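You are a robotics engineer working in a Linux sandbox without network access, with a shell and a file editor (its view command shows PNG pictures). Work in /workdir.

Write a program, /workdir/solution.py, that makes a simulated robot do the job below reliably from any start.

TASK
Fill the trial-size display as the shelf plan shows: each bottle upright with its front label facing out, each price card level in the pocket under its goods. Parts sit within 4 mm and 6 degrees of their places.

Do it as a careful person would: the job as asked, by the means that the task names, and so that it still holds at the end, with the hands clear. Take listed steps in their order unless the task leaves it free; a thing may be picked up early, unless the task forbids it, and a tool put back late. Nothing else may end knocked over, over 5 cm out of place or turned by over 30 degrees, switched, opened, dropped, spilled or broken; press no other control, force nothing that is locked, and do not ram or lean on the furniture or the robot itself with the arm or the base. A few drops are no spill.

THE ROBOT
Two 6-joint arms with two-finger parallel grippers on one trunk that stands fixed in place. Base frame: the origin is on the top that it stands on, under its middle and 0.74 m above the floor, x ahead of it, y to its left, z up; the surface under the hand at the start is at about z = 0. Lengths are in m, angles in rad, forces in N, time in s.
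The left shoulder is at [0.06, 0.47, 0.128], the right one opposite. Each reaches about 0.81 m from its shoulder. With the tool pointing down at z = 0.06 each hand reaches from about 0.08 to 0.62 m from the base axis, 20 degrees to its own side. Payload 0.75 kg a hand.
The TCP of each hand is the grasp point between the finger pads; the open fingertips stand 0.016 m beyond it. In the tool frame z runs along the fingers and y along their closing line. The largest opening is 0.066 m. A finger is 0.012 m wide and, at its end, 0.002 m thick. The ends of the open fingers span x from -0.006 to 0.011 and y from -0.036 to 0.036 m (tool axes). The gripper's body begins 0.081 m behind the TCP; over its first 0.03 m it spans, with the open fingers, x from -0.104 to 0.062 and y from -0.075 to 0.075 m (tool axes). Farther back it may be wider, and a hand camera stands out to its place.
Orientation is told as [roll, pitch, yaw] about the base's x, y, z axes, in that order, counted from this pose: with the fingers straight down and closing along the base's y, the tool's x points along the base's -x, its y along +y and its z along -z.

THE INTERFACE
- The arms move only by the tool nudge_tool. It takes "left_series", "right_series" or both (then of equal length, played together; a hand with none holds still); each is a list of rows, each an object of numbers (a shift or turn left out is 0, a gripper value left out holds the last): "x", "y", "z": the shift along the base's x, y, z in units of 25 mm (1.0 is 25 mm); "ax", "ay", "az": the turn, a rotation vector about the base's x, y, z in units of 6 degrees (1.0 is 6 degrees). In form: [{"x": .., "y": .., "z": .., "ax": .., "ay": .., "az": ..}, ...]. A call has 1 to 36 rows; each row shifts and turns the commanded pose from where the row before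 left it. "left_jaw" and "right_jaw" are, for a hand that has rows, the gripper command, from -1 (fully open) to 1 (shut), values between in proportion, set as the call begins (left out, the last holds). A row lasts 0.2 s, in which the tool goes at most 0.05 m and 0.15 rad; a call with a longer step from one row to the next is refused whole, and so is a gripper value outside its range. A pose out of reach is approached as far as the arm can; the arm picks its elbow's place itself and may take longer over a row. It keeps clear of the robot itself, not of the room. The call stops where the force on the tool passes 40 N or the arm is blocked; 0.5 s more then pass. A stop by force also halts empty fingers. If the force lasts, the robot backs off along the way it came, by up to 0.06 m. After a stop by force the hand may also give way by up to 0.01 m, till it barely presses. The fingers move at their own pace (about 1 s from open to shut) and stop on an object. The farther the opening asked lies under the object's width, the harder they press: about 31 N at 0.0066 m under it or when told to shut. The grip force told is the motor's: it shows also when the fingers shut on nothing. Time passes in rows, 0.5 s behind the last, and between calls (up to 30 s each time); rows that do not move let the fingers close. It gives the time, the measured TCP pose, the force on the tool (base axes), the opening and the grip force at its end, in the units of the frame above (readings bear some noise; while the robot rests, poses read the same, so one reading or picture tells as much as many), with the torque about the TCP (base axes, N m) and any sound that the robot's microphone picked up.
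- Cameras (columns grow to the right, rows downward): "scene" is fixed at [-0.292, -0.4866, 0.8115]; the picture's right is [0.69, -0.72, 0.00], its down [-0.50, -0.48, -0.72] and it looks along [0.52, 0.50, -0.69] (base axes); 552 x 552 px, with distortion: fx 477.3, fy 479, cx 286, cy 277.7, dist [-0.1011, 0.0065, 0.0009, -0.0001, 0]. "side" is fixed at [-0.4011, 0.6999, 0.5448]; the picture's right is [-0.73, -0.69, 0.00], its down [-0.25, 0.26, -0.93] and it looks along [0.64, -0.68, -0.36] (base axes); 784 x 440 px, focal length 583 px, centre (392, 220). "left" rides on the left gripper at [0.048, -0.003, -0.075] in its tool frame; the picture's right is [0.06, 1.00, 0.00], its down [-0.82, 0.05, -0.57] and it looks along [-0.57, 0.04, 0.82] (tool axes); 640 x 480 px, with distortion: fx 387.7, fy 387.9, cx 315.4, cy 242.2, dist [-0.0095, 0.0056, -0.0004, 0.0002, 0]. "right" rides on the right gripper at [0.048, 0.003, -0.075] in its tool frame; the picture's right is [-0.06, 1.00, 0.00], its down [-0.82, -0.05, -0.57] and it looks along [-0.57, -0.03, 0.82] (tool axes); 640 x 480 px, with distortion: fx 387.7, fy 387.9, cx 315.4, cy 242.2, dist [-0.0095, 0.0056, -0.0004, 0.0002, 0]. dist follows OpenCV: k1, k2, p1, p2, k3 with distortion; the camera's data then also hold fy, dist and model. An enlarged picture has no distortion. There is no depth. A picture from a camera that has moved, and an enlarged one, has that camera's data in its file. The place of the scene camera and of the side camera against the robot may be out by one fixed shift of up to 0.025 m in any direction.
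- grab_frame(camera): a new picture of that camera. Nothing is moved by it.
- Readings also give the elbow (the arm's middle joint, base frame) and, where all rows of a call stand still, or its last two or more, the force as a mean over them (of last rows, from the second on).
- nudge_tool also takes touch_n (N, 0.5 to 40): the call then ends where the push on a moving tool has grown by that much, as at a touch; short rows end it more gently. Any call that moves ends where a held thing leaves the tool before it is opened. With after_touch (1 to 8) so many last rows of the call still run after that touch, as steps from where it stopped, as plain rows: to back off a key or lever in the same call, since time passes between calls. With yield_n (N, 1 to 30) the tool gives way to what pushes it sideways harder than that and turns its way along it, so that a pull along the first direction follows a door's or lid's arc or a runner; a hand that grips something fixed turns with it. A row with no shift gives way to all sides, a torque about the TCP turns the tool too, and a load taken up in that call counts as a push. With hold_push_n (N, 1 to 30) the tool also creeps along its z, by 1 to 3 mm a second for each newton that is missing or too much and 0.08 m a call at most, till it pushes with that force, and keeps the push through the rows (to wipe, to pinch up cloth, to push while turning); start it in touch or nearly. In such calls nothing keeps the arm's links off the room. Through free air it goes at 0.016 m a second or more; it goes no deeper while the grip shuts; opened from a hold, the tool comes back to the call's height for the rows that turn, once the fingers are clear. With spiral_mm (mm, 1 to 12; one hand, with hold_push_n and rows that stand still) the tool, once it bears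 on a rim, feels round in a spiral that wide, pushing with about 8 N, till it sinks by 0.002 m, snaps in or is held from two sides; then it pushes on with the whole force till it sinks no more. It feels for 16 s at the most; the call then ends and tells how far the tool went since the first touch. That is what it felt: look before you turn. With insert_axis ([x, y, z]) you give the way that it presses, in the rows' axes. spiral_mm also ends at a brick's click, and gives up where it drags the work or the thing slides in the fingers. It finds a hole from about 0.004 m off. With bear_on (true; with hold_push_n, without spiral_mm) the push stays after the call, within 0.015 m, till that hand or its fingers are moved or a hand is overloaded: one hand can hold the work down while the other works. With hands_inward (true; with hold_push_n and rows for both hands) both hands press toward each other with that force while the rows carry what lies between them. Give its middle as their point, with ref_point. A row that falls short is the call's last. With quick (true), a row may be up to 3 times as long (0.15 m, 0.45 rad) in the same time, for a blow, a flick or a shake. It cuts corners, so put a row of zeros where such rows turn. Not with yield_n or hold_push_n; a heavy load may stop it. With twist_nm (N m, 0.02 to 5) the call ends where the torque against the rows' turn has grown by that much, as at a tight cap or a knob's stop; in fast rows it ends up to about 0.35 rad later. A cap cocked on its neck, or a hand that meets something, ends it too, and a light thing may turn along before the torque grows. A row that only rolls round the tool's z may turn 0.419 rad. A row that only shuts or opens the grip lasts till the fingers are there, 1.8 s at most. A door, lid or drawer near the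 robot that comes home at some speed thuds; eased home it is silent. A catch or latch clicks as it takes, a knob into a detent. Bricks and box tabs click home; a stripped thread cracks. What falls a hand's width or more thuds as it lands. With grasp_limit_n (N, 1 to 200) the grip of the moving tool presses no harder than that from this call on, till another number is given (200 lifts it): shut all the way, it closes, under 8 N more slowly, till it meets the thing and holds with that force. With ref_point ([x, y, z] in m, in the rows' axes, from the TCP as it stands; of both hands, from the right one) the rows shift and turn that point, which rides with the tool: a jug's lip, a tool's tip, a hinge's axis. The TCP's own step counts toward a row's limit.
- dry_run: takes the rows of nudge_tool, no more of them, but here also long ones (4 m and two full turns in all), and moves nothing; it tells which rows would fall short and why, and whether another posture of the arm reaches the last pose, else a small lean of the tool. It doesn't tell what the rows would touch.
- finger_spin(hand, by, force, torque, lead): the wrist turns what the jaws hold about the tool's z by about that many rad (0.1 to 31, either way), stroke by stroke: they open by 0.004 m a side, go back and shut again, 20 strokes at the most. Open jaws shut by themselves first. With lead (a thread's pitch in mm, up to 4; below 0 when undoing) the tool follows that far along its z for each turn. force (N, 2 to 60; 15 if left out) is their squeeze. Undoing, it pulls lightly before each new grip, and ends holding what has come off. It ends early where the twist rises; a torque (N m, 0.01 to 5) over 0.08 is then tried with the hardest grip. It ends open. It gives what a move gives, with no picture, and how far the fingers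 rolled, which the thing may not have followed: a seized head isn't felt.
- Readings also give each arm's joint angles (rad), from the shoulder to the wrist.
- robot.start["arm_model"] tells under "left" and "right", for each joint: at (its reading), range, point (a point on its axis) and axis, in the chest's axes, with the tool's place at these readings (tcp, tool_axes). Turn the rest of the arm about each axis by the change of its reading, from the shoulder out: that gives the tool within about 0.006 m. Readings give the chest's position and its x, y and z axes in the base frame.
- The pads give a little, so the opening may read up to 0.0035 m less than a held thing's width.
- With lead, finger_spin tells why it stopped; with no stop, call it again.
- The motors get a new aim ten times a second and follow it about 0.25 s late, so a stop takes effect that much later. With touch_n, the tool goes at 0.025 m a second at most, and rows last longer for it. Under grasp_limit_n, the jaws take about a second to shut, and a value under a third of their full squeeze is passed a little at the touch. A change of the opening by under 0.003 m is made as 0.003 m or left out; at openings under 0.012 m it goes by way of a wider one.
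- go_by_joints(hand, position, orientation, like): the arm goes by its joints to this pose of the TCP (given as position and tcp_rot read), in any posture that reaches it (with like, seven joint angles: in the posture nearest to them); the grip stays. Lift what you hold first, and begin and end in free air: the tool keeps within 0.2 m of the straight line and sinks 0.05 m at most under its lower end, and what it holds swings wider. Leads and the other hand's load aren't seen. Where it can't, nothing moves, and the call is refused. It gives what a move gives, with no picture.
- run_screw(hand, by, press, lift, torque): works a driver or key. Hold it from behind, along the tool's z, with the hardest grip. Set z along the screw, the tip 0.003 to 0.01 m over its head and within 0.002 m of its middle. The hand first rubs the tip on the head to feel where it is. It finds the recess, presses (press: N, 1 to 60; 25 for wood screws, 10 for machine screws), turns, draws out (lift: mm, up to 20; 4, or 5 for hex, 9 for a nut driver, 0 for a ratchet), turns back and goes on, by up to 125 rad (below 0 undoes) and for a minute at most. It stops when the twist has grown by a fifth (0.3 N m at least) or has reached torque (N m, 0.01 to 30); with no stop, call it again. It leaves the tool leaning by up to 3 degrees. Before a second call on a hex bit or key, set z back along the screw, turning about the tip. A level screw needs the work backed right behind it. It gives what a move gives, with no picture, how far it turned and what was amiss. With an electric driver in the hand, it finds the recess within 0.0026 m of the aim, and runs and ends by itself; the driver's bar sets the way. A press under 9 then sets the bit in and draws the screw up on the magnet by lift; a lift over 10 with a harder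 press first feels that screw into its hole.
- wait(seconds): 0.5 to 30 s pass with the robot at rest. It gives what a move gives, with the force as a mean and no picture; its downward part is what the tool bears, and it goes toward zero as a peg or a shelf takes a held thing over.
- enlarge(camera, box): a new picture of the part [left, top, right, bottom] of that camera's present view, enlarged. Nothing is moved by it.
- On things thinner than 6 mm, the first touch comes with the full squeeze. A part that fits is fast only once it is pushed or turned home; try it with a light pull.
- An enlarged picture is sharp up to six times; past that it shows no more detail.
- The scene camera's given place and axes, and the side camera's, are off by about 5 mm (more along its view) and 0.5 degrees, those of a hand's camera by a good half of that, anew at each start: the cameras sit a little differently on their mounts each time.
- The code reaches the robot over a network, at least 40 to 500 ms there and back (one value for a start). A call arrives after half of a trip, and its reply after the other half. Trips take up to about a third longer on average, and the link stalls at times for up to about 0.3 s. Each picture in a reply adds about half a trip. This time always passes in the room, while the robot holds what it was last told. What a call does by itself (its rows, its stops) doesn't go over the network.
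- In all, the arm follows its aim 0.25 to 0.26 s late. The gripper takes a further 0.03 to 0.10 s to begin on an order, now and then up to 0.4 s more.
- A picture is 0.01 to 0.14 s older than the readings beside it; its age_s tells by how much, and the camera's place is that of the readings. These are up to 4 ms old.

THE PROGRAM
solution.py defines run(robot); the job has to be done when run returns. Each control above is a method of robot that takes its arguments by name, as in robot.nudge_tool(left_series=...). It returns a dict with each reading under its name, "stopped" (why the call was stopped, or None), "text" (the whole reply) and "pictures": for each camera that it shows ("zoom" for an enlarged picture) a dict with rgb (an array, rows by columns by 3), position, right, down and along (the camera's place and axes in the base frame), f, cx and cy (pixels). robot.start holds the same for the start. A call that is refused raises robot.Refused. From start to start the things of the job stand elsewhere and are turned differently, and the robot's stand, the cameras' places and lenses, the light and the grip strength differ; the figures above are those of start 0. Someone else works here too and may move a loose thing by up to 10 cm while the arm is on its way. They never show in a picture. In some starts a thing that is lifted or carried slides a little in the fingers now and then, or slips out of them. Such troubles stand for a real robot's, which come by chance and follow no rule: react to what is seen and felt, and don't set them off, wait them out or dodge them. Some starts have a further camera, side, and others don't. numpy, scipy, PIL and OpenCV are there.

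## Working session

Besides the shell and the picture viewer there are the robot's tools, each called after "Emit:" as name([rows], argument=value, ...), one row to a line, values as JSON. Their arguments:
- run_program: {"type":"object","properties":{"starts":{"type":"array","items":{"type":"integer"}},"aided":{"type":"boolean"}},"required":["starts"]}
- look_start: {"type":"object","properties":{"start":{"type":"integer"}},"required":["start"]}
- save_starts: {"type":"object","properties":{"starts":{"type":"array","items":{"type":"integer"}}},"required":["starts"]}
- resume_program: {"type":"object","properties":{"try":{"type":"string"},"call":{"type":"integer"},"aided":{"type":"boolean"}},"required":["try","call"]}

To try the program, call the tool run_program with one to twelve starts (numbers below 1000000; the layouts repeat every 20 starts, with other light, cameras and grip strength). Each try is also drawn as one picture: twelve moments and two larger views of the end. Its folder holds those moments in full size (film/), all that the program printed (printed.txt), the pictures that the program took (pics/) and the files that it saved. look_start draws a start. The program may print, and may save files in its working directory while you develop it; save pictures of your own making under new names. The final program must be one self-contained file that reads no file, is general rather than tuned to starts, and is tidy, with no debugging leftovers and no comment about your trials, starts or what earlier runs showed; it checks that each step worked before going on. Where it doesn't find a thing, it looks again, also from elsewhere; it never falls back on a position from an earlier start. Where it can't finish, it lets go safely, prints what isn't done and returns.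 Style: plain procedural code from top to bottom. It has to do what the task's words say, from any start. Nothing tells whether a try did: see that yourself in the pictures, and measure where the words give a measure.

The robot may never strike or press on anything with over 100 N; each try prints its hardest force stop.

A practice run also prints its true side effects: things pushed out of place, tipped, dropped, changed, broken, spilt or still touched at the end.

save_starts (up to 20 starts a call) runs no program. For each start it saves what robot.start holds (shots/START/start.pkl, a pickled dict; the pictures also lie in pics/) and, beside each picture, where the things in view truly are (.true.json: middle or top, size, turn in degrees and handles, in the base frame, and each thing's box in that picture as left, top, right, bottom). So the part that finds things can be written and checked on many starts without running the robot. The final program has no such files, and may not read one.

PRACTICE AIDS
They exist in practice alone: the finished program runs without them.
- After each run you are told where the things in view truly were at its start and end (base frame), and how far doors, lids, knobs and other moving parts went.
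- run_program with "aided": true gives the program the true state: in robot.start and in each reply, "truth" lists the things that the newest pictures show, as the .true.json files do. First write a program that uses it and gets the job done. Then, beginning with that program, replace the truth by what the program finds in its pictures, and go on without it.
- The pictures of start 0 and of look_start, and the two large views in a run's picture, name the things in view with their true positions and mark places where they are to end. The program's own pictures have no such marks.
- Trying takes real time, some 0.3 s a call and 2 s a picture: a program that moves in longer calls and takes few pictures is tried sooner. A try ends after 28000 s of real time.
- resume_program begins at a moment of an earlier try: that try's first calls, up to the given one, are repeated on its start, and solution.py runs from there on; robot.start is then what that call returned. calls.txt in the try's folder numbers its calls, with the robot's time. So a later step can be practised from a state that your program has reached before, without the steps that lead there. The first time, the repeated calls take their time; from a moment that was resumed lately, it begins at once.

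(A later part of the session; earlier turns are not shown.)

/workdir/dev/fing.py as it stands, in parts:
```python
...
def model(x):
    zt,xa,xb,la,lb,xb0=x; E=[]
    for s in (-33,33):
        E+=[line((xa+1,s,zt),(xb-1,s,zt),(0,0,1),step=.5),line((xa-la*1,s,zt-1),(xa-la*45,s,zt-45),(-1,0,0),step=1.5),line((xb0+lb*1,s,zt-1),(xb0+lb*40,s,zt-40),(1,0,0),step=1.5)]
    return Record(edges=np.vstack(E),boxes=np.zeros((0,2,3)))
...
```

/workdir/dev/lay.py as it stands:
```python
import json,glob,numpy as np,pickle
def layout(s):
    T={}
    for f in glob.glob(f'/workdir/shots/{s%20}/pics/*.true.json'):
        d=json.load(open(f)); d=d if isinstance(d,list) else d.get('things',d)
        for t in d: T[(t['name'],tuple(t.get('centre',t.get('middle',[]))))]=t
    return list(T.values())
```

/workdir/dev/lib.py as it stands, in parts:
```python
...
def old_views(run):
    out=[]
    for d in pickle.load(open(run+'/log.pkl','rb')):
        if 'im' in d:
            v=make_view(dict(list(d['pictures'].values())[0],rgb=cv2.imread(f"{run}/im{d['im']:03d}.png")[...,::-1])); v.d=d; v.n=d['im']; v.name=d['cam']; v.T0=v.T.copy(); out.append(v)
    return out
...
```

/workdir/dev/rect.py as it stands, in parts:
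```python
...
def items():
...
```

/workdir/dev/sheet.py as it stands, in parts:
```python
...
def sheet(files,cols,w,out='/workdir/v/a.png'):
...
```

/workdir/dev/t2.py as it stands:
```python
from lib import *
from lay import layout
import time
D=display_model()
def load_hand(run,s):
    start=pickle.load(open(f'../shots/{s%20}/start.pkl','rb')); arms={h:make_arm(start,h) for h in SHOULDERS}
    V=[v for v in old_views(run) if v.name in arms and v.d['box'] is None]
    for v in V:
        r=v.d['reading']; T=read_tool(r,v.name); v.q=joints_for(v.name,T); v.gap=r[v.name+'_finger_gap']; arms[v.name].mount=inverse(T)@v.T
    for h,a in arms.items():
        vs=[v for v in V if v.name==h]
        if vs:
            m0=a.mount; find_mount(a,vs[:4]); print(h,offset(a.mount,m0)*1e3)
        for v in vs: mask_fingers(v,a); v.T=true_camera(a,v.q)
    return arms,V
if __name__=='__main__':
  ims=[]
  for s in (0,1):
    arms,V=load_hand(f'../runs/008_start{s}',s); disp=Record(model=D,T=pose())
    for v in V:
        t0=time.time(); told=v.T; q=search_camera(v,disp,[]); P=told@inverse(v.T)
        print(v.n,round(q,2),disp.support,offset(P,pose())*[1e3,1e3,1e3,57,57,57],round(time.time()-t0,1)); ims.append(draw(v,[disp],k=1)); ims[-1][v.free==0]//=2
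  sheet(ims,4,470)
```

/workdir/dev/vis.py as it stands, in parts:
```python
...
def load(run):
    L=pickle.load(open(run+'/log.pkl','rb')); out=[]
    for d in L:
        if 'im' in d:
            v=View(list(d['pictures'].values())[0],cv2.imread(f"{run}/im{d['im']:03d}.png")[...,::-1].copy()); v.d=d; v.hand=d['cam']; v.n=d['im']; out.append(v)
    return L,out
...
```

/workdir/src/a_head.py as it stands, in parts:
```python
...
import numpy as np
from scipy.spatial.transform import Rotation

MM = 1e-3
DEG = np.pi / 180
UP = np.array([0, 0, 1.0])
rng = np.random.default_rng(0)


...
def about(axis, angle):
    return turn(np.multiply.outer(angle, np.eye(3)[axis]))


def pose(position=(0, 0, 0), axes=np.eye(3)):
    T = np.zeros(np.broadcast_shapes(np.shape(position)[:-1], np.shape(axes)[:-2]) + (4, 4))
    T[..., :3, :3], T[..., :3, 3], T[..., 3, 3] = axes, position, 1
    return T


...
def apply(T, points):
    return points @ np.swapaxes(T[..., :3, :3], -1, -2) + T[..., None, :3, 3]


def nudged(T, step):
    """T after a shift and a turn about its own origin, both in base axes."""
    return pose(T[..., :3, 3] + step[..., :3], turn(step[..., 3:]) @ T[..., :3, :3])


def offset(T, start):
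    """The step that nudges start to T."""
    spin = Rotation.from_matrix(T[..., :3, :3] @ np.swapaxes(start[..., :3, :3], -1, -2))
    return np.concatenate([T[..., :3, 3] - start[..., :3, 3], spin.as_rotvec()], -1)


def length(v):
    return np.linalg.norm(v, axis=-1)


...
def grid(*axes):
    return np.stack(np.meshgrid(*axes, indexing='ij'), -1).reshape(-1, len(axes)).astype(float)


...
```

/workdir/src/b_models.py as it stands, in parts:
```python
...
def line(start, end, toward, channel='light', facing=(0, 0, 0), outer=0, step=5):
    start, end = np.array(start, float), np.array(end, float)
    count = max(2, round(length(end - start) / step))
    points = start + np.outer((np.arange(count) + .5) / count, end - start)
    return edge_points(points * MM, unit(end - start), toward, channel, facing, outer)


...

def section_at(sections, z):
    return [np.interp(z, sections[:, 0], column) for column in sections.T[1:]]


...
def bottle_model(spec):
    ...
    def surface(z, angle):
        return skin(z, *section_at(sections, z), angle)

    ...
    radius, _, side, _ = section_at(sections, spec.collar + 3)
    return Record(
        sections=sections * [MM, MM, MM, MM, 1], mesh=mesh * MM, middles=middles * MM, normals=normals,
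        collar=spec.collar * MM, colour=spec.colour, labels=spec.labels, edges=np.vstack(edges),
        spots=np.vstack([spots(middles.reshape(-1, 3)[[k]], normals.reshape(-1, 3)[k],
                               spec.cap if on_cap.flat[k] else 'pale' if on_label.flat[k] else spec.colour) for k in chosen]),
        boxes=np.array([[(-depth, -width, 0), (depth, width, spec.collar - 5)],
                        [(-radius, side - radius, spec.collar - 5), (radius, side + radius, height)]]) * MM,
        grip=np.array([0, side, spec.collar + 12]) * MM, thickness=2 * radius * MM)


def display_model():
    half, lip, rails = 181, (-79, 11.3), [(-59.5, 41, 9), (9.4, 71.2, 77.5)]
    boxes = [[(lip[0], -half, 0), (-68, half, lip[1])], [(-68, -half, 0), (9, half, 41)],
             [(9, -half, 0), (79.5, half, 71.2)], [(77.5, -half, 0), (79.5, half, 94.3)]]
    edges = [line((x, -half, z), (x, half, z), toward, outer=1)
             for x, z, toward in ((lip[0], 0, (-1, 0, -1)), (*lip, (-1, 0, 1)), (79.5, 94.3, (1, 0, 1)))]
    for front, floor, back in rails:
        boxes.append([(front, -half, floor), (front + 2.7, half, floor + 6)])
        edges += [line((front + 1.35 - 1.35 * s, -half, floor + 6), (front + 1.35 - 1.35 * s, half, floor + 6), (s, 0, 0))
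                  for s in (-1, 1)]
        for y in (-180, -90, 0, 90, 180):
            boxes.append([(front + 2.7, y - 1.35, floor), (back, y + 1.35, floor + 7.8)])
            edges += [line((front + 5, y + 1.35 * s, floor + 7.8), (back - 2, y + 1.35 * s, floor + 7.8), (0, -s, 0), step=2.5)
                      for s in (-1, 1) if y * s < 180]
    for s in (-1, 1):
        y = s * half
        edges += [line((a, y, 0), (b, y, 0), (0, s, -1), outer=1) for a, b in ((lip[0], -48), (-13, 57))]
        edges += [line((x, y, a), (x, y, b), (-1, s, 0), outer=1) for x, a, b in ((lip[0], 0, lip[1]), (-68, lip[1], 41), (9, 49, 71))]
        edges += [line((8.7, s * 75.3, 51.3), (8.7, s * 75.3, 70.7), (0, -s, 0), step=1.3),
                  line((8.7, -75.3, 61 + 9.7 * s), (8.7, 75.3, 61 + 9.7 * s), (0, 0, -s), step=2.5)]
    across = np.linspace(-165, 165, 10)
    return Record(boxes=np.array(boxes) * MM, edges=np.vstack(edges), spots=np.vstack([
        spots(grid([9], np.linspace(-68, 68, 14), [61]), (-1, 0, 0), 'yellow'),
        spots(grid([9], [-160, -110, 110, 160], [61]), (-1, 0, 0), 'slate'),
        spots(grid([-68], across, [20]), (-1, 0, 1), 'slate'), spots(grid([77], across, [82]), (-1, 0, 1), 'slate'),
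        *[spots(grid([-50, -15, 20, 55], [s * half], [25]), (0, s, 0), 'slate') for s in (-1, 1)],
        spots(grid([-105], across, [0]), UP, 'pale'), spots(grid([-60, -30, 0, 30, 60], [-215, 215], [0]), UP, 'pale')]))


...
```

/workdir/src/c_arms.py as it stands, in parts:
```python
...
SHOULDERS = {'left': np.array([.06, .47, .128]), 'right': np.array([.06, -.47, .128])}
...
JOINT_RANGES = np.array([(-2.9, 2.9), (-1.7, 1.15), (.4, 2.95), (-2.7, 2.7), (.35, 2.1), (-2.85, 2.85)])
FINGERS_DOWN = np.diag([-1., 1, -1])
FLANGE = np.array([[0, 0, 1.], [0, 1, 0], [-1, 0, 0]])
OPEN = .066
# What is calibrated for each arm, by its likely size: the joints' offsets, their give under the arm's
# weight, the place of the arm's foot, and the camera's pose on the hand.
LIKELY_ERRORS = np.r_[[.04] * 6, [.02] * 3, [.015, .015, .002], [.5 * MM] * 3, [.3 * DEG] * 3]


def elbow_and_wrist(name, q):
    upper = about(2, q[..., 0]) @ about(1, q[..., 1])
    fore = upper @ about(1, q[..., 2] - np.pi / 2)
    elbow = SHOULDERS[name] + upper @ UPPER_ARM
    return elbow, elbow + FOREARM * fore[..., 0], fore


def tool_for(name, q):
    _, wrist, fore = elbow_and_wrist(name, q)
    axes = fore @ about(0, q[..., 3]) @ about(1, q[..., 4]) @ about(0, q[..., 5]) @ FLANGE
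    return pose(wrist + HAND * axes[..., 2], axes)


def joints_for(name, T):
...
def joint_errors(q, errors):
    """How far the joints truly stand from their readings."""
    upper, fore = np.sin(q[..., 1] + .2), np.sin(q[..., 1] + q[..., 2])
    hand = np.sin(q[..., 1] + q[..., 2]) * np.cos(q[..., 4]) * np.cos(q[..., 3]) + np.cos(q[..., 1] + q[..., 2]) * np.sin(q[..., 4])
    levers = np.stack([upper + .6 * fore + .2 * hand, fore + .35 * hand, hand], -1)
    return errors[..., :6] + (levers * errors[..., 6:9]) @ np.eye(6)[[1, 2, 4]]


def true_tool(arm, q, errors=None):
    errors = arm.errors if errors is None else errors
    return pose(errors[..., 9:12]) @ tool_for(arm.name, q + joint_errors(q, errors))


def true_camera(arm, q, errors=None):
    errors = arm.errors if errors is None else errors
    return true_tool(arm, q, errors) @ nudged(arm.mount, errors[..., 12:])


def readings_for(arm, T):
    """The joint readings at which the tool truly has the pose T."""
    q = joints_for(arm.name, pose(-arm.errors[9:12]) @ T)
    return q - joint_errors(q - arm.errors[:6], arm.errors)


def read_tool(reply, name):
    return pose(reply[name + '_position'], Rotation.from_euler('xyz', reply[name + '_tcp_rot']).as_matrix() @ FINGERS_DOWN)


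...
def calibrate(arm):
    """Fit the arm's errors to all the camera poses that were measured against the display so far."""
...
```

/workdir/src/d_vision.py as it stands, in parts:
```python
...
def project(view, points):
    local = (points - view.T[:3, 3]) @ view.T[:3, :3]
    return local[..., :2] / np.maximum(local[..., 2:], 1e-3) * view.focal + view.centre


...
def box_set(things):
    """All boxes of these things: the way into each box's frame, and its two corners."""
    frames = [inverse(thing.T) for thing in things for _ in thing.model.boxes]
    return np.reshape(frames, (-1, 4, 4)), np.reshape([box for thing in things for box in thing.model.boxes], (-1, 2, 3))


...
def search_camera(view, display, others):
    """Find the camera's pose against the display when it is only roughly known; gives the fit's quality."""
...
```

View /workdir/v/a.png

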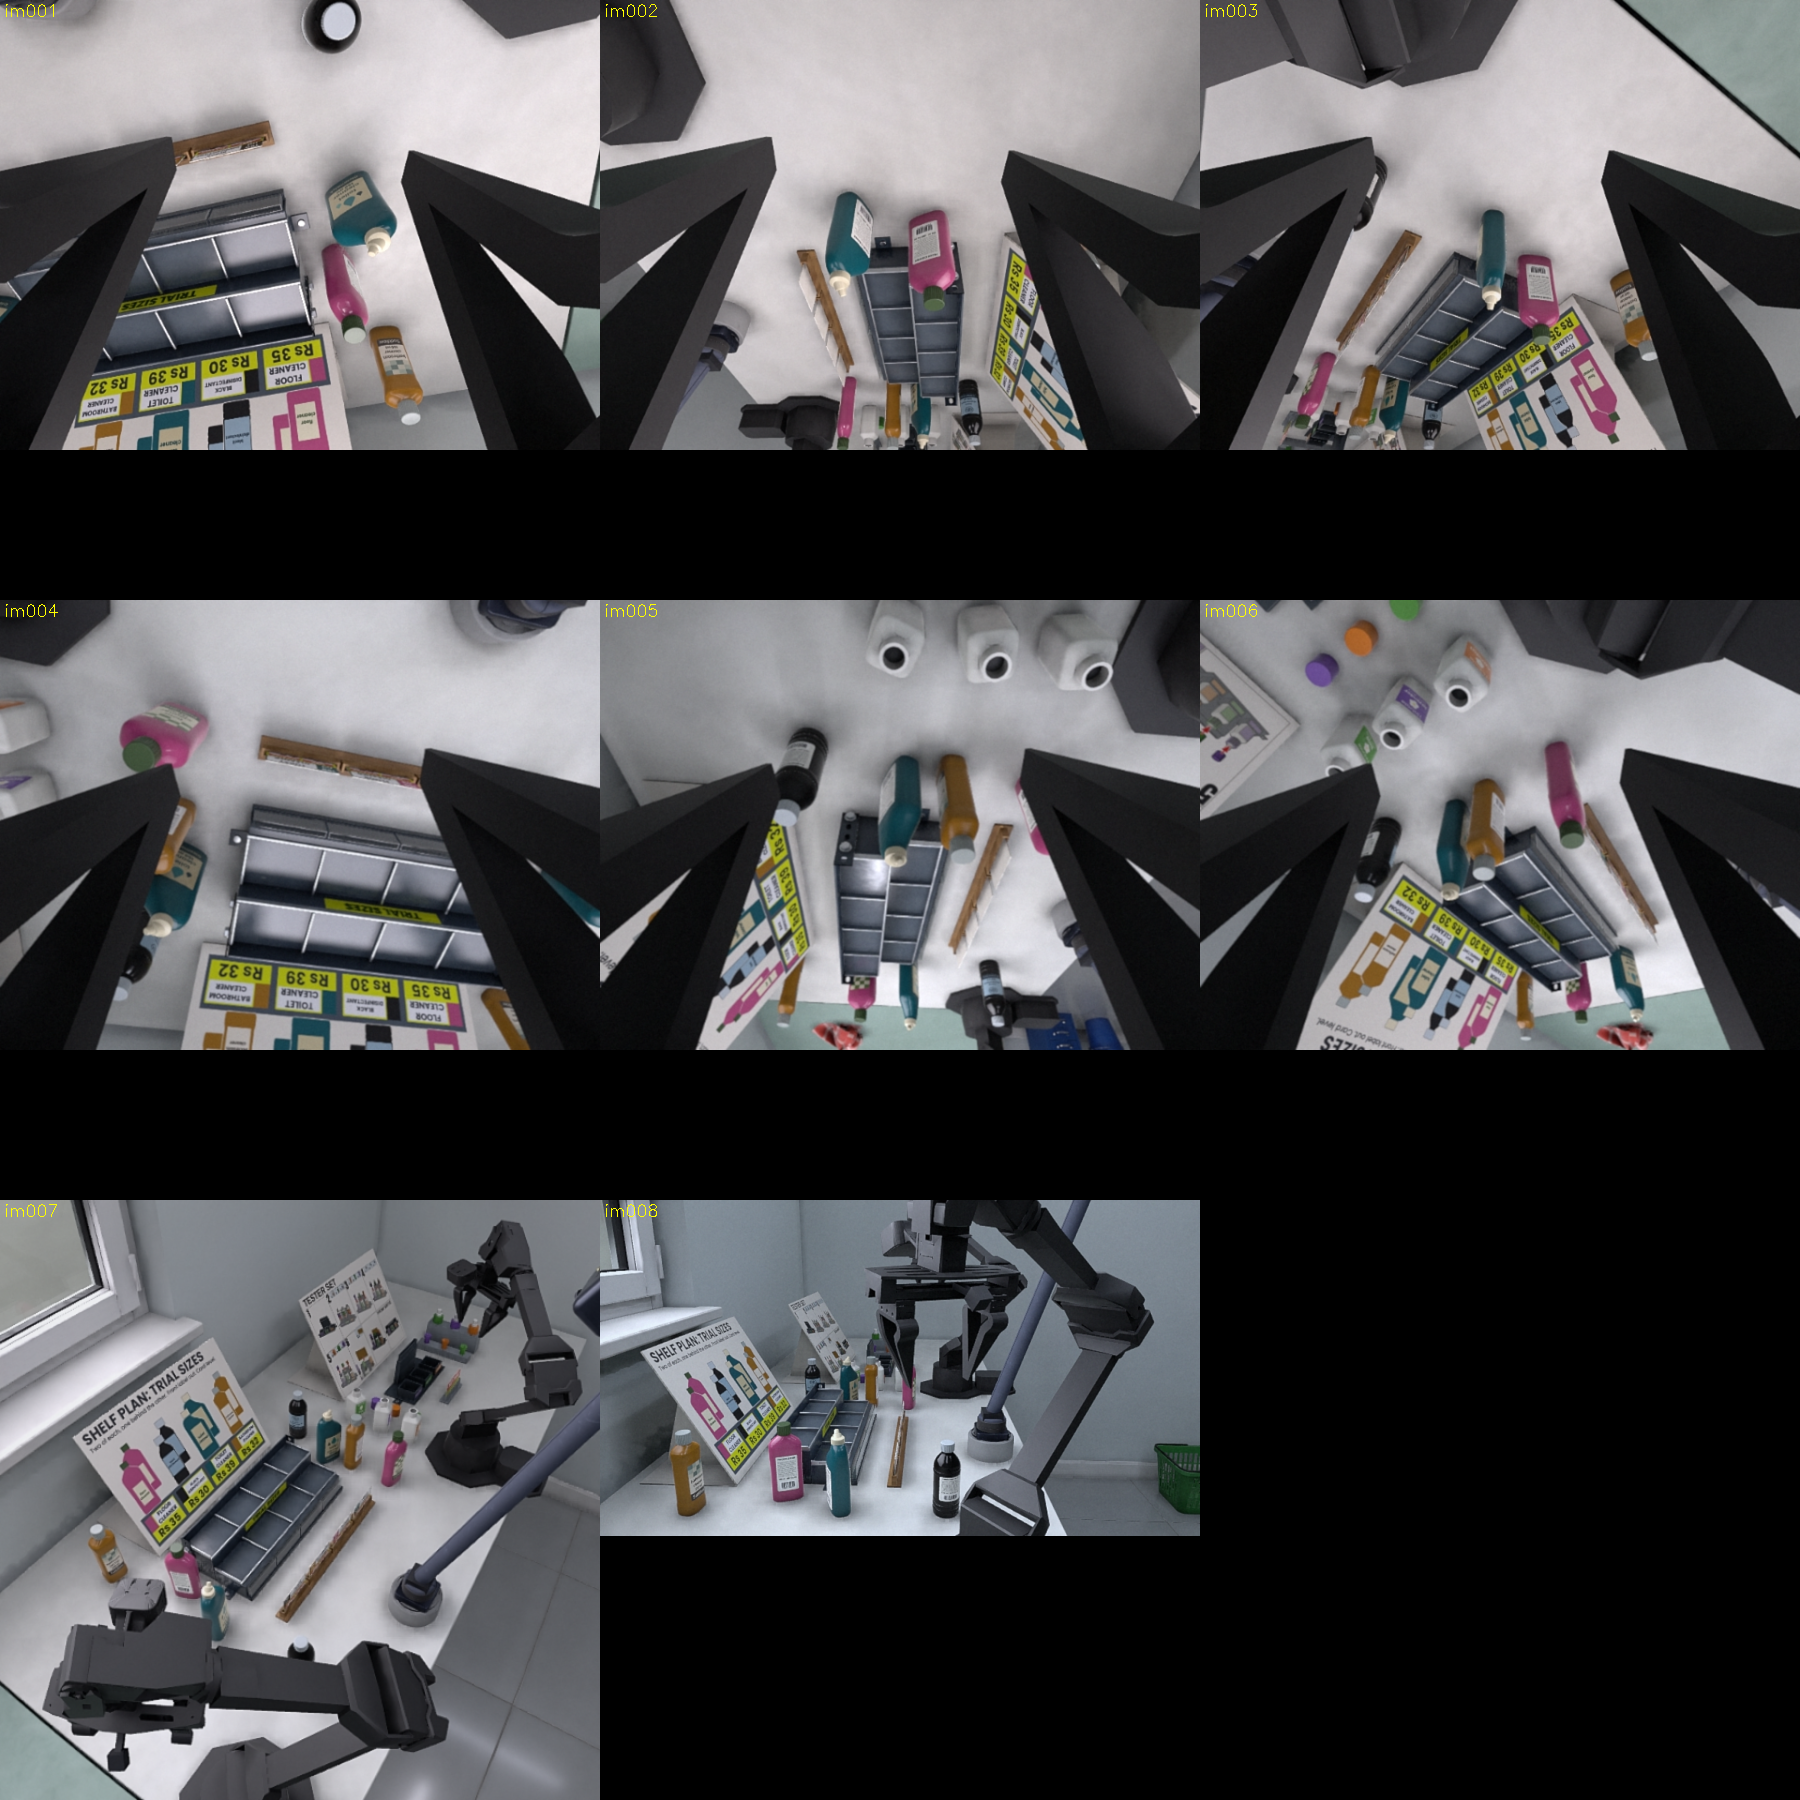

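```bash
cd /workdir/dev && cat > body.py <<'E'
from t2 import *
def calibrated(run,s):
    arms,V=load_hand(run,s); y0=[t['centre'][1]-.138 for t in layout(s) if 'disinfectant price' in t['name']][0]
    disp=Record(model=D,T=pose((.3534,y0,0)))
    F=[v for v in old_views(run) if v.name in('scene','side') and v.d['box'] is None]
    for v in V+F:
        q=search_camera(v,disp,[]); v.ok=q>.42
        if v.name in arms and v.ok: arms[v.name].sightings.append((v.q,v.T,v.covariance))
    for a in arms.values():
        if a.sightings: calibrate(a)
    return arms,V,F,disp
def chain(a,b,r,n): return np.column_stack([np.linspace(a,b,n),np.broadcast_to(np.linspace(*np.broadcast_to(r,2),n),n)])
def wire(im,v,T,lo,hi,k,col):
    c=grid(*zip(lo,hi))*MM; u=(project(v,apply(T,c))+.5)*k-.5
    for i in range(8):
        for b in (1,2,4):
            if not i&b: cv2.line(im,tuple(map(int,u[i])),tuple(map(int,u[i|b])),col,1,cv2.LINE_AA)
def balls(im,v,B,k,col):
    for b in B:
        u=(project(v,b[:3])+.5)*k; r=b[3]*v.focal[0]/((b[:3]-v.T[:3,3])@v.T[:3,2])*k
        if r>0: cv2.circle(im,tuple(map(int,u)),int(r),col,1,cv2.LINE_AA)
if __name__=='__main__':
  ims=[]
  for s in (0,1):
    arms,V,F,disp=calibrated(f'../runs/008_start{s}',s)
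    for v in F:
        k=2; im=cv2.resize((255*(v.rgb[...,::-1]/255.)**.55).astype(np.uint8),None,fx=k,fy=k,interpolation=cv2.INTER_CUBIC)
        for h,a in arms.items():
            q=joints_for(h,read_tool(v.d['reading'],h)); T=true_tool(a,q); e,w,_=elbow_and_wrist(h,q+joint_errors(q,a.errors)); e=e+a.errors[9:12]; w=w+a.errors[9:12]
            wire(im,v,T,(-20,-75,-111),(35,75,-81),k,(0,255,255)); wire(im,v,T,(-104,-25,-135),(-20,25,-81),k,(0,255,0)); wire(im,v,T,(35,-20,-105),(62,20,-75),k,(0,0,255))
            balls(im,v,np.vstack([chain(e,w,.045,6),chain(SHOULDERS[h],e,.05,5),chain(w,w+.07*T[:3,2],.045,2),[[*SHOULDERS[h][:2],.0,.1]]]),k,(255,0,255))
        balls(im,v,chain((0,0,0),(-.15,0,.6),.03,13),k,(255,255,0))
        wire(im,v,disp.T,(330,-400,0),(400,400,200),k,(255,128,0))
        ims.append(im)
  sheet([ims[0],ims[2]],2,950); sheet([ims[1],ims[3]],1,1400,'/workdir/v/b.png')
E
python3 body.py
```

```text
left [-1.78 -1.34  4.92  3.65 -4.47 -1.77]
right [ 0.76 -0.52 -2.96  4.23  2.44 -0.58]
left [ 0.29  1.24 -3.67 -1.81 -3.25 -1.3 ]
right [-1.71 -1.46  3.36 -0.42  3.84  2.07]
```

View /workdir/v/a.png

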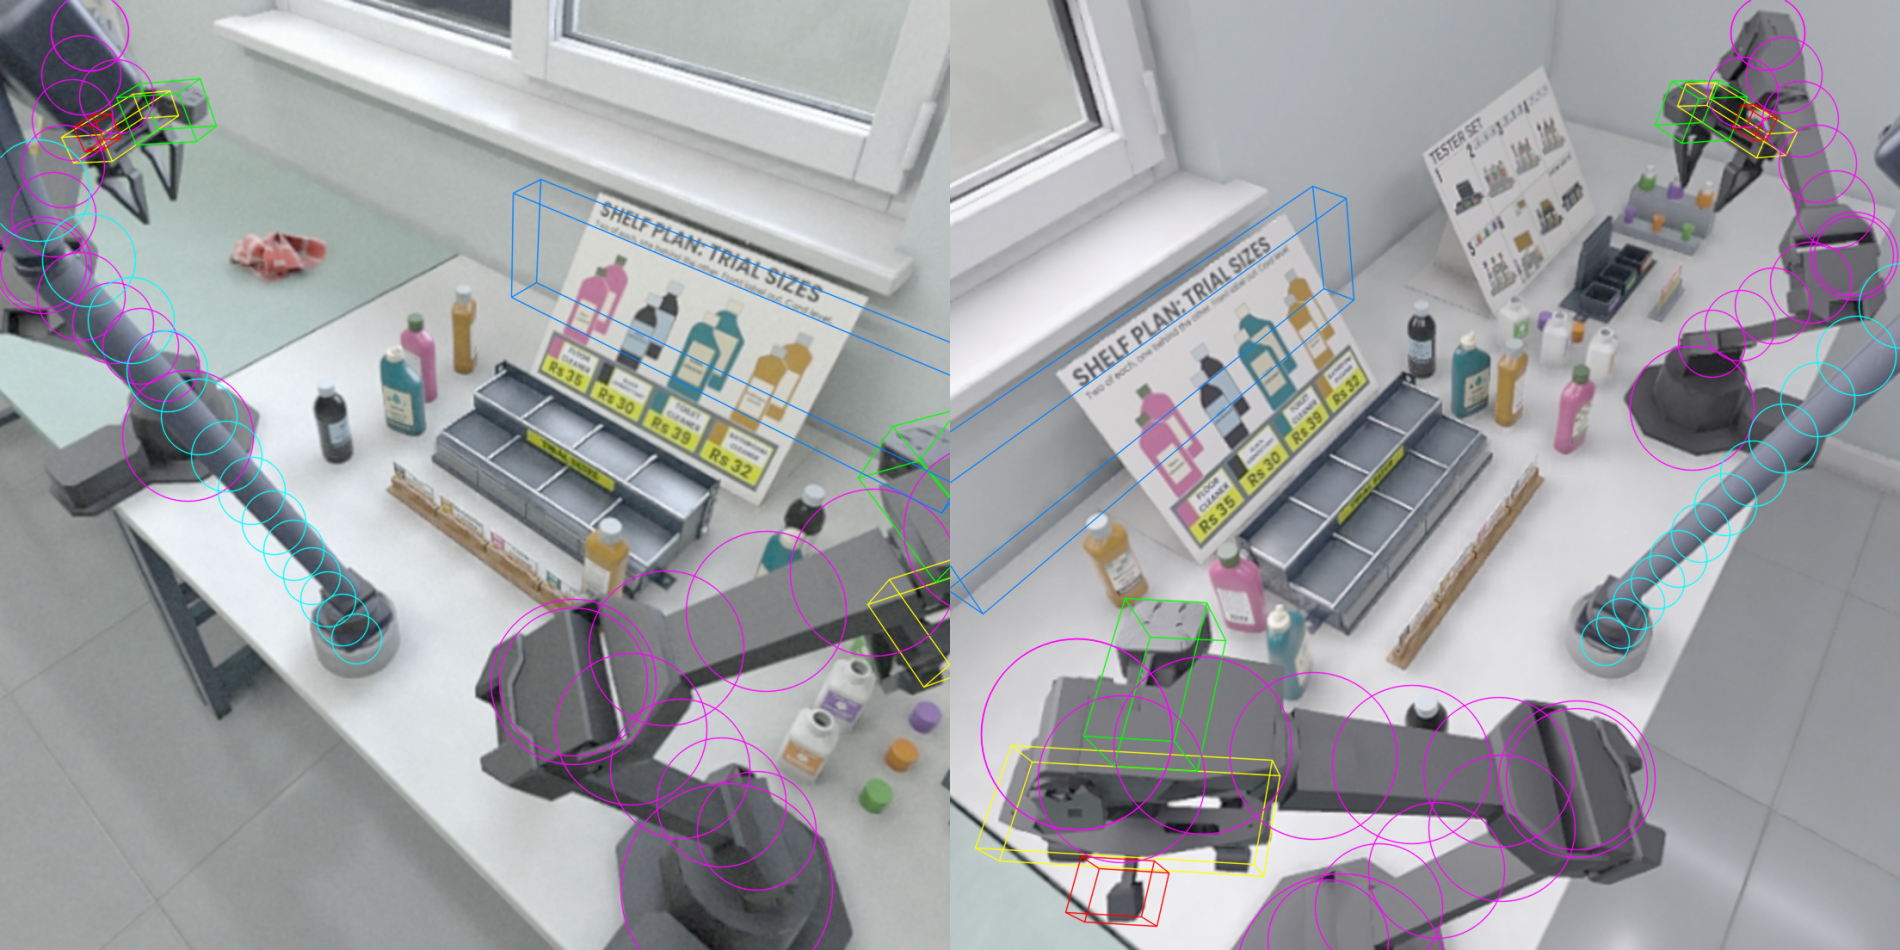

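View /workdir/v/b.png

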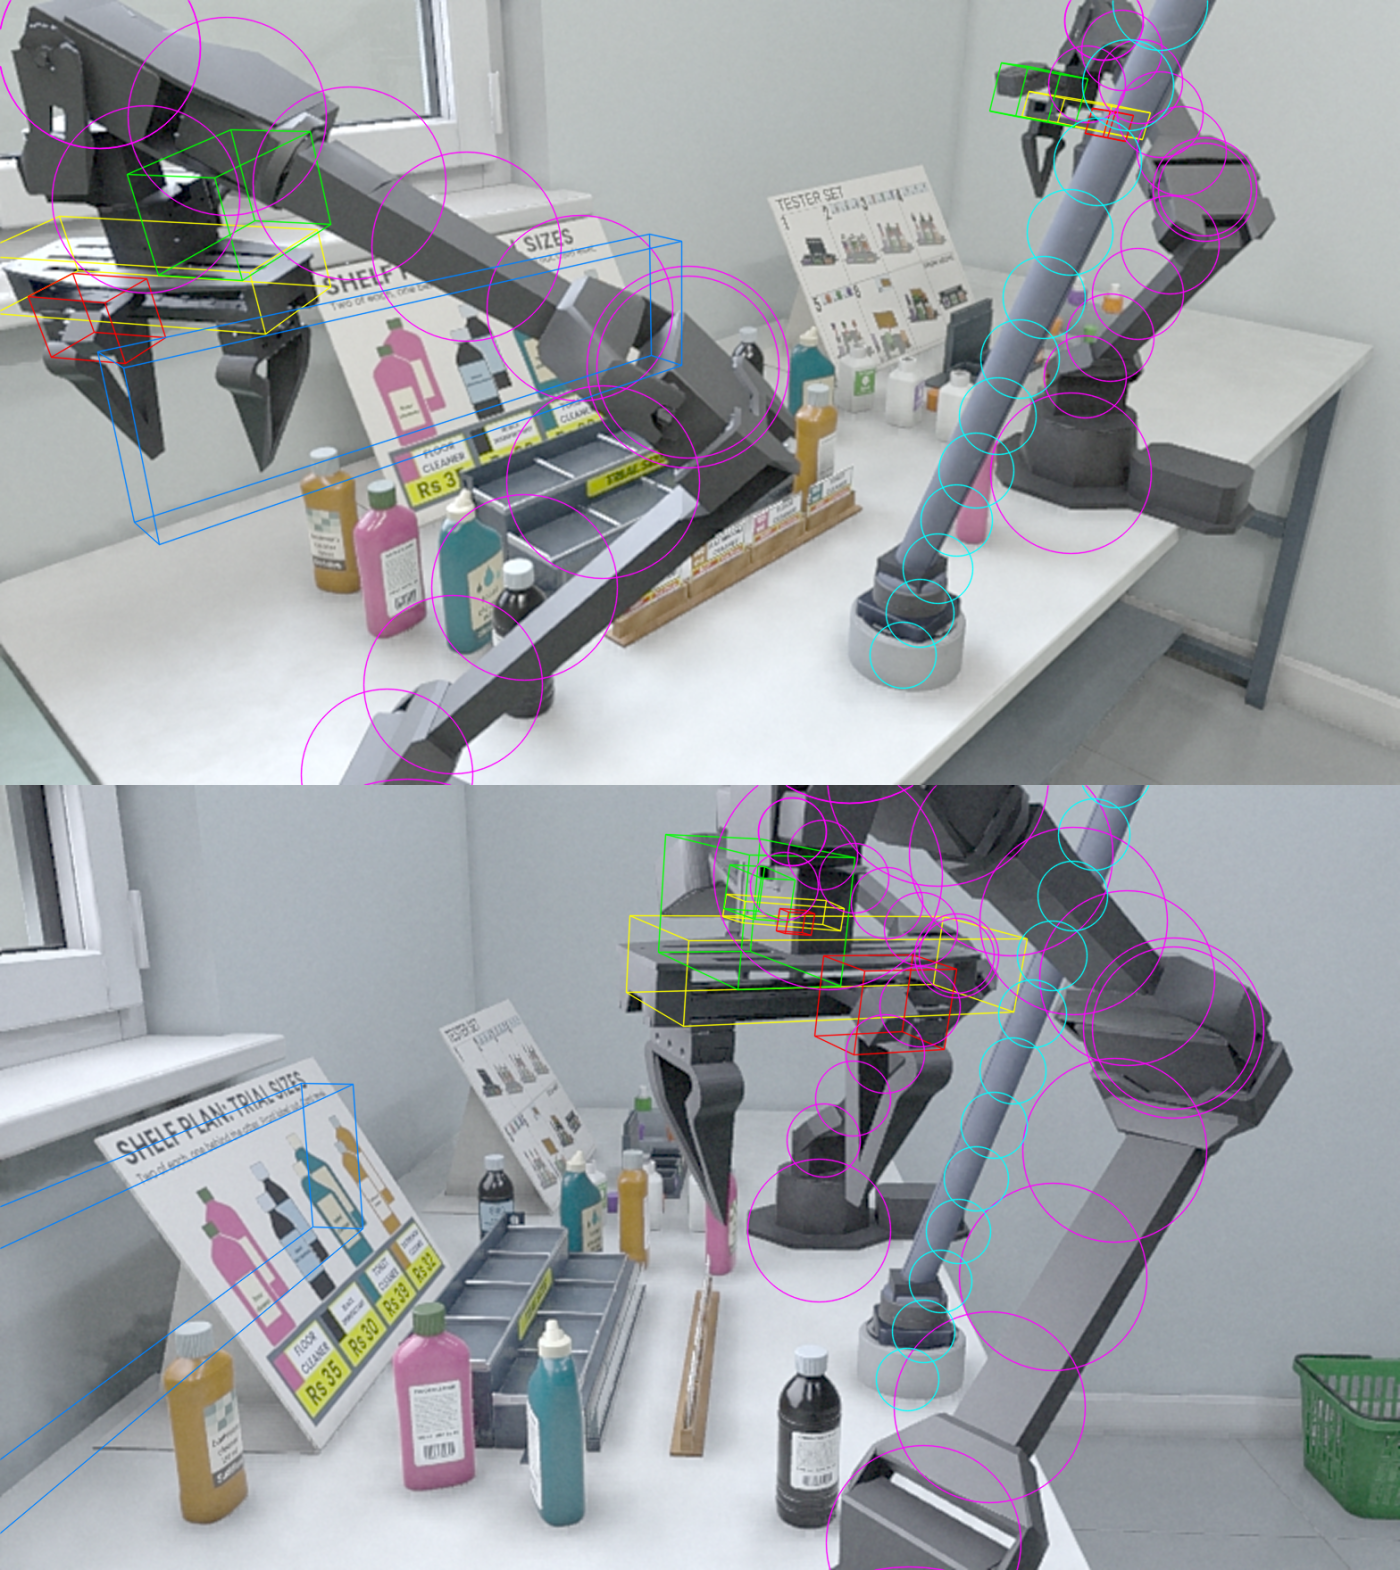

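```bash
cd /workdir && python3 - <<'E'
import re
p='src/b_models.py'; s=open(p).read()
s=s.replace("""        grip=np.array([0, side, spec.collar + 12]) * MM, thickness=2 * radius * MM)
""","""        balls=balls_at(surface(*grid(np.linspace(2, spec.collar - 12, 5), np.arange(8) * np.pi / 4).T), 3),
        grasps=grasps_at((0, side, spec.collar + 10.5), np.arange(0, 360, 15)), thickness=2 * radius * MM, opening=46 * MM, lift=28 * MM)


def card_model():
    return Record(boxes=np.array([[(-.5, -39, 0), (.5, 39, 51)]]) * MM, balls=balls_at(grid([0], np.linspace(-38, 38, 5), [1, 25, 50]), 2),
                  grasps=grasps_at((0, 0, 46), [-90, 90]), thickness=MM, opening=22 * MM, lift=50 * MM)
""")
s=s.replace("""def section_at(""","""def balls_at(points, radius):
    return np.column_stack([points, np.broadcast_to(radius, len(points))]) * MM


def grasps_at(point, azimuths):
    \"\"\"Tool poses that put the middle of the pads on this point, with the fingers closing level.\"\"\"
    azimuth, pitch = grid(azimuths, np.arange(-60, 61, 7.5)).T * DEG
    return pose(np.array(point) * MM, pointing(azimuth, pitch)) @ pose(-PADS)


def section_at(""")
s=s.replace("""boxes = [[(lip[0], -half, 0), (-68, half, lip[1])], [(-68""","""boxes = [[(lip[0], -half, 0), (-68, half, lip[1])], [(-68""")
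open(p,'w').write(s)
p='src/a_head.py'; s=open(p).read()
s=s.replace("""rng = np.random.default_rng(0)
""","""FINGERS_DOWN = np.diag([-1., 1, -1])
PADS = np.array([4, 0, 7]) * MM
rng = np.random.default_rng(0)


class Trouble(Exception):
    \"\"\"A step did not go as planned.\"\"\"
""")
s=s.replace("""def pose(""","""def pointing(azimuth, pitch):
    \"\"\"The tool's axes when the fingers lean by pitch from straight down toward azimuth.\"\"\"
    return about(2, azimuth) @ about(1, -pitch) @ FINGERS_DOWN


def pose(""")
s=s.replace("""def offset(""","""def raised(T, height):
    return pose(np.multiply.outer(height, UP)) @ T


def offset(""")
s=s.replace("from scipy.spatial","from scipy.sparse.csgraph import dijkstra\nfrom scipy.spatial")
open(p,'w').write(s)
p='src/c_arms.py'; s=open(p).read()
s=s.replace("FINGERS_DOWN = np.diag([-1., 1, -1])\n","")
s=s.replace("""# What is calibrated for each arm, by its likely size: the joints' offsets, their give under the arm's
# weight, the place of the arm's foot, and the camera's pose on the hand.
LIKELY_ERRORS = np.r_[[.04] * 6, [.02] * 3, [.015, .015, .002], [.5 * MM] * 3, [.3 * DEG] * 3]""","""# What is calibrated for each arm, by its likely size: the joints' offsets, the place of the arm's foot,
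# and the camera's pose on the hand.
LIKELY_ERRORS = np.r_[[.04] * 6, [.015, .015, .002], [.5 * MM] * 3, [.3 * DEG] * 3]""")
s=re.sub(r"def joint_errors.*?def true_tool","def true_tool",s,flags=re.S)
s=s.replace("pose(errors[..., 9:12]) @ tool_for(arm.name, q + joint_errors(q, errors))","pose(errors[..., 6:9]) @ tool_for(arm.name, q + errors[..., :6])")
s=s.replace("errors[..., 12:]","errors[..., 9:]")
s=s.replace("""    q = joints_for(arm.name, pose(-arm.errors[9:12]) @ T)
    return q - joint_errors(q - arm.errors[:6], arm.errors)""","""    return joints_for(arm.name, pose(-arm.errors[6:9]) @ T) - arm.errors[:6]""")
open(p,'w').write(s)
E
cat > src/e_motion.py <<'E'


# ---------------------------------------------------------------- keeping clear

def chain(start, end, radii):
    """Balls of these radii (mm), evenly spread from start to end."""
    points = np.moveaxis(np.linspace(start, end, len(radii)), 0, -2)
    return np.concatenate([points, np.broadcast_to(np.array(radii)[:, None] * MM, points.shape[:-1] + (1,))], -1)


def moved_balls(T, balls):
    points = apply(T, balls[:, :3])
    return np.concatenate([points, np.broadcast_to(balls[:, 3:], points.shape[:-1] + (1,))], -1)


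HAND_BALLS = np.vstack([balls_at(grid([-4, 19], np.linspace(-58, 58, 6), [-97]), 20),
                        balls_at([(-80, 0, -108), (-45, 0, -110), (50, 0, -84), (0, 0, -140)], [34, 28, 16, 38])])
ROBOT_BALLS = np.vstack([chain((0, 0, .02), (-.005, 0, .08), [58, 45]), chain((-.015, 0, .13), (-.14, 0, .63), [30] * 12),
                         *[chain(shoulder * [1, 1, -.2], shoulder, [115, 70, 60]) for shoulder in SHOULDERS.values()]])


def hand_balls(gap):
    fingers = [(x, side * (gap / 2 / MM + y), z, radius) for side in (-1, 1)
               for x, y, z, radius in ((4, 1.5, 11, 5.5), (5, 2.5, 1, 8), (5, 4, -14, 11), (6, 7, -34, 15), (7, 11, -60, 20))]
    return np.vstack([np.array(fingers) * MM, HAND_BALLS])


def arm_balls(arm, q, gap):
    elbow, wrist, _ = elbow_and_wrist(arm.name, q + arm.errors[:6])
    links = chain(wrist + arm.errors[6:9], elbow + arm.errors[6:9], [48, 45, 38, 32, 35, 45, 68])
    return np.concatenate([moved_balls(true_tool(arm, q), hand_balls(gap)), links], -2)


def robot_balls(arms):
    return np.vstack([ROBOT_BALLS] + [arm_balls(arm, arm.q, arm.gap) for arm in arms] + [
        chain(SHOULDERS[arm.name], elbow_and_wrist(arm.name, arm.q)[0], [35] * 7) for arm in arms])


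def room_around(balls, boxes, others):
    """For each set of balls, its least distance from the top, from the boxes and from the other balls."""
    frames, corners = boxes
    flat = balls.reshape(-1, 4).astype(np.float32)
    nearest = flat[:, 2].copy()
    for frame, (low, high) in zip(frames.astype(np.float32), corners.astype(np.float32)):
        local = frame[:3, :3] @ flat[:, :3].T + frame[:3, 3:]
        outside = np.maximum(np.maximum(low[:, None] - local, local - high[:, None]), 0)
        nearest = np.minimum(nearest, np.sqrt((outside * outside).sum(0)))
    squares = (flat[:, :3] ** 2).sum(1)[:, None] - 2 * flat[:, :3] @ others[:, :3].T + (others[:, :3] ** 2).sum(1)
    nearest = np.minimum(nearest, (np.sqrt(abs(squares)) - others[:, 3]).min(1))
    return (nearest - flat[:, 3]).reshape(balls.shape[:-1]).min(-1)


def obstacles(world, but=None):
    return box_set([thing for thing in world.fixtures + world.parts if thing is not but])


def clearance(world, arm, q):
    """How much room the arm and what it holds would have at each of these joint readings."""
    balls = arm_balls(arm, q, arm.gap)
    if arm.held:
        balls = np.concatenate([balls, moved_balls(true_tool(arm, q) @ arm.grip, arm.held.model.balls)], -2)
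    return room_around(balls, obstacles(world, arm.held), robot_balls([other_arm(world, arm)]))


def other_arm(world, arm):
    return world.arms[world.arms[0] is arm]


def play(q):
    """How far the joints are from the ends of their ranges."""
    return np.minimum(q - JOINT_RANGES[:, 0], JOINT_RANGES[:, 1] - q).min(-1)


def route(world, arm, goal):
    """Joint readings that lead clear of everything from where the arm is to goal."""
    ends = np.array([arm.q, goal])
    room = np.minimum(clearance(world, arm, ends), MARGIN) - 2 * MM

    def free(q):
        needed = (room + .15 * length((q[:, None] - ends) * LEVERS)).min(1)
        return clearance(world, arm, q) >= np.minimum(needed, MARGIN)

    def line_between(a, b):
        return np.linspace(a, b, int(length((b - a) * LEVERS) / .012) + 3)

    if free(line_between(*ends)).all():
        return [goal]
    for count, scatter in ((100, .04), (400, .08), (1200, .14)):
        between = true_tool(arm, ends[0] + np.clip(rng.uniform(-.3, 1.3, (count, 1)), 0, 1) * (goal - ends[0]))
        between = nudged(between, (rng.normal(size=(count, 6)) * [.7, .7, .7, 1, 1, 2] + [0, 0, 1.2, 0, 0, 0]) * scatter)
        above = [raised(true_tool(arm, end), np.arange(.02, .2, .02)) for end in ends]
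        nodes = readings_for(arm, np.vstack([*above, between]))
        nodes = nodes[play(nodes) > 0]
        nodes = np.vstack([ends, nodes[free(nodes)]])
        costs = (length((nodes[:, None] - nodes) * LEVERS) + .06) ** 1.3
        tested = {}
        for _ in range(150):
            distances, previous = dijkstra(costs, indices=1, return_predecessors=True)
            if distances[0] > 100:
                break
            way = [0]
            while way[-1] != 1:
                way.append(previous[way[-1]])
            for a, b in zip(way, way[1:]):
                if (a, b) not in tested:
                    tested[a, b] = free(line_between(nodes[a], nodes[b])).all()
                if not tested[a, b]:
                    costs[a, b] = costs[b, a] = 1000
                    break
            else:
                return nodes[way[1:]]
    raise Trouble('no free way for the %s arm' % arm.name)


# ---------------------------------------------------------------- moving

def command(world, arm, rows, **options):
    reply = world.robot.nudge_tool(**{arm.name + '_series': rows}, **options)
    for each in world.arms:
        each.q, each.gap = joints_for(each.name, read_tool(reply, each.name)), reply[each.name + '_finger_gap']
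        if each.held:
            each.held.T = true_tool(each, each.q) @ each.grip
    if reply['stopped'] or any('out of reach' in key for key in reply):
        arm.aim = read_tool(reply, arm.name)
        raise Trouble('the %s arm stopped: %s' % (arm.name, reply['stopped'] or 'out of reach'))


def drive(world, arm, path, speed):
    """Ease the arm along these closely spaced joint readings, leading each joint by its sag and its friction."""
    tools = tool_for(arm.name, path)
    steps = offset(tools[1:], tools[:-1])
    marks = np.r_[0, np.cumsum(np.maximum(length(steps[:, :3]) / .032, length(steps[:, 3:]) / .1))] / speed
    order = np.arange(int(marks[-1]) + 3)
    shares = np.cumsum(np.minimum(np.minimum(order + 1, len(order) - order), 3))
    sag = np.clip(joints_for(arm.name, arm.aim) - arm.q - FRICTION * arm.slack, -.06, .06)
    last, rows = arm.q, []
    arm.aim = tool_for(arm.name, arm.q + sag + FRICTION * arm.slack)
    for mark in shares / shares[-1] * marks[-1]:
        q = np.array([np.interp(mark, marks, joint) for joint in path.T])
        arm.slack, last = np.clip(arm.slack + (q - last) / .002, -1, 1), q
        aim = tool_for(arm.name, q + sag + FRICTION * arm.slack)
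        step, arm.aim = offset(aim, arm.aim), aim
        parts = int(max(length(step[:3]) / .048, length(step[3:]) / .14)) + 1
        rows += [dict(zip(('x', 'y', 'z', 'ax', 'ay', 'az'), map(float, step / parts / ROW_UNITS)))] * parts
    rows.append({})
    for first in range(0, len(rows), 36):
        command(world, arm, rows[first:first + 36])


def travel(world, arm, T):
    for q in route(world, arm, readings_for(arm, T)):
        drive(world, arm, np.linspace(arm.q, q, 40), .7 if arm.held else .9)


def glide(world, arm, T, speed=.25):
    """Move the tool in a straight line."""
    now = true_tool(arm, arm.q)
    path = readings_for(arm, nudged(now, np.outer(np.linspace(0, 1, 12), offset(T, now))))
    if play(path[-1]) < min(-.12, play(arm.q)):
        raise Trouble('out of the %s arm\'s reach' % arm.name)
    drive(world, arm, path, speed)


def settle(world, arm, T, within=.8 * MM):
    """Bring the tool to this pose, and correct what the soft joints leave over."""
    for _ in range(6):
        miss = offset(T, true_tool(arm, arm.q))
        if max(length(miss[:3]), .1 * length(miss[3:])) < within:
            break
        glide(world, arm, T)


def set_fingers(world, arm, gap):
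    command(world, arm, [{}] * 3, **{arm.name + '_jaw': float(1 - 2 * gap / OPEN)})
E
python3 - <<'E'
p='/workdir/src/c_arms.py'; s=open(p).read()
s=s.replace("OPEN = .066\n","""OPEN = .066
ROW_UNITS = np.r_[[25 * MM] * 3, [6 * DEG] * 3]
FRICTION = np.array([4, 9, 8, 4, 5, 4]) * 1e-3
LEVERS = np.array([.45, .45, .4, .2, .25, .12])
MARGIN = 22 * MM
""")
open(p,'w').write(s)
E
python3 -c "
import sys; sys.path.insert(0,'dev')
from lay import layout
for t in layout(5):
    if 'card' in t['name'] or t['tilt']>5: print(t)
"; grep -rh "out of reach" runs/*/printed.txt runs/*/calls.txt | head -3; python3 - <<'E'
import pickle,glob
for f in glob.glob('/workdir/runs/*/log.pkl'):
    for d in pickle.load(open(f,'rb')):
        for k in d:
            if 'reach' in k: print(f,k,d[k]); break
E
```

```text
{'name': 'trial floor cleaner price card', 'centre': [0.202, 0.084, 0.031], 'size': [0.078, 0.001, 0.051], 'yaw': -90.0, 'tilt': 2, 'foot_top_z': [0.005, 0.056]}
{'name': 'trial disinfectant bottle', 'centre': [0.224, 0.352, 0.023], 'size': [0.045, 0.045, 0.132], 'yaw': 18.0, 'tilt': 90, 'foot_top_z': [-0.009, 0.055]}
{'name': 'trial disinfectant price card', 'centre': [0.202, 0.268, 0.031], 'size': [0.078, 0.001, 0.051], 'yaw': -90.0, 'tilt': 2, 'foot_top_z': [0.005, 0.056]}
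{'name': 'trial toilet cleaner price card', 'centre': [0.202, -0.008, 0.031], 'size': [0.078, 0.001, 0.051], 'yaw': -90.0, 'tilt': 2, 'foot_top_z': [0.005, 0.056]}
{'name': 'trial bathroom cleaner price card', 'centre': [0.202, 0.176, 0.031], 'size': [0.078, 0.001, 0.051], 'yaw': -90.0, 'tilt': 2, 'foot_top_z': [0.005, 0.056]}
left hand out of reach, approached as far as the arm can: row 4 (row 4: the arm is stretched; short by 0.005 m and 0.0 rad)
/workdir/runs/004_start1/log.pkl left hand out of reach, approached as far as the arm can row 1 (row 1: joint 6 at its end (1 is at the shoulder); short by 0.008 m and 0.052 rad)
/workdir/runs/004_start1/log.pkl right hand out of reach, approached as far as the arm can row 2 (row 2: joint 6 at its end (1 is at the shoulder); short by 0.016 m and 0.087 rad)
```

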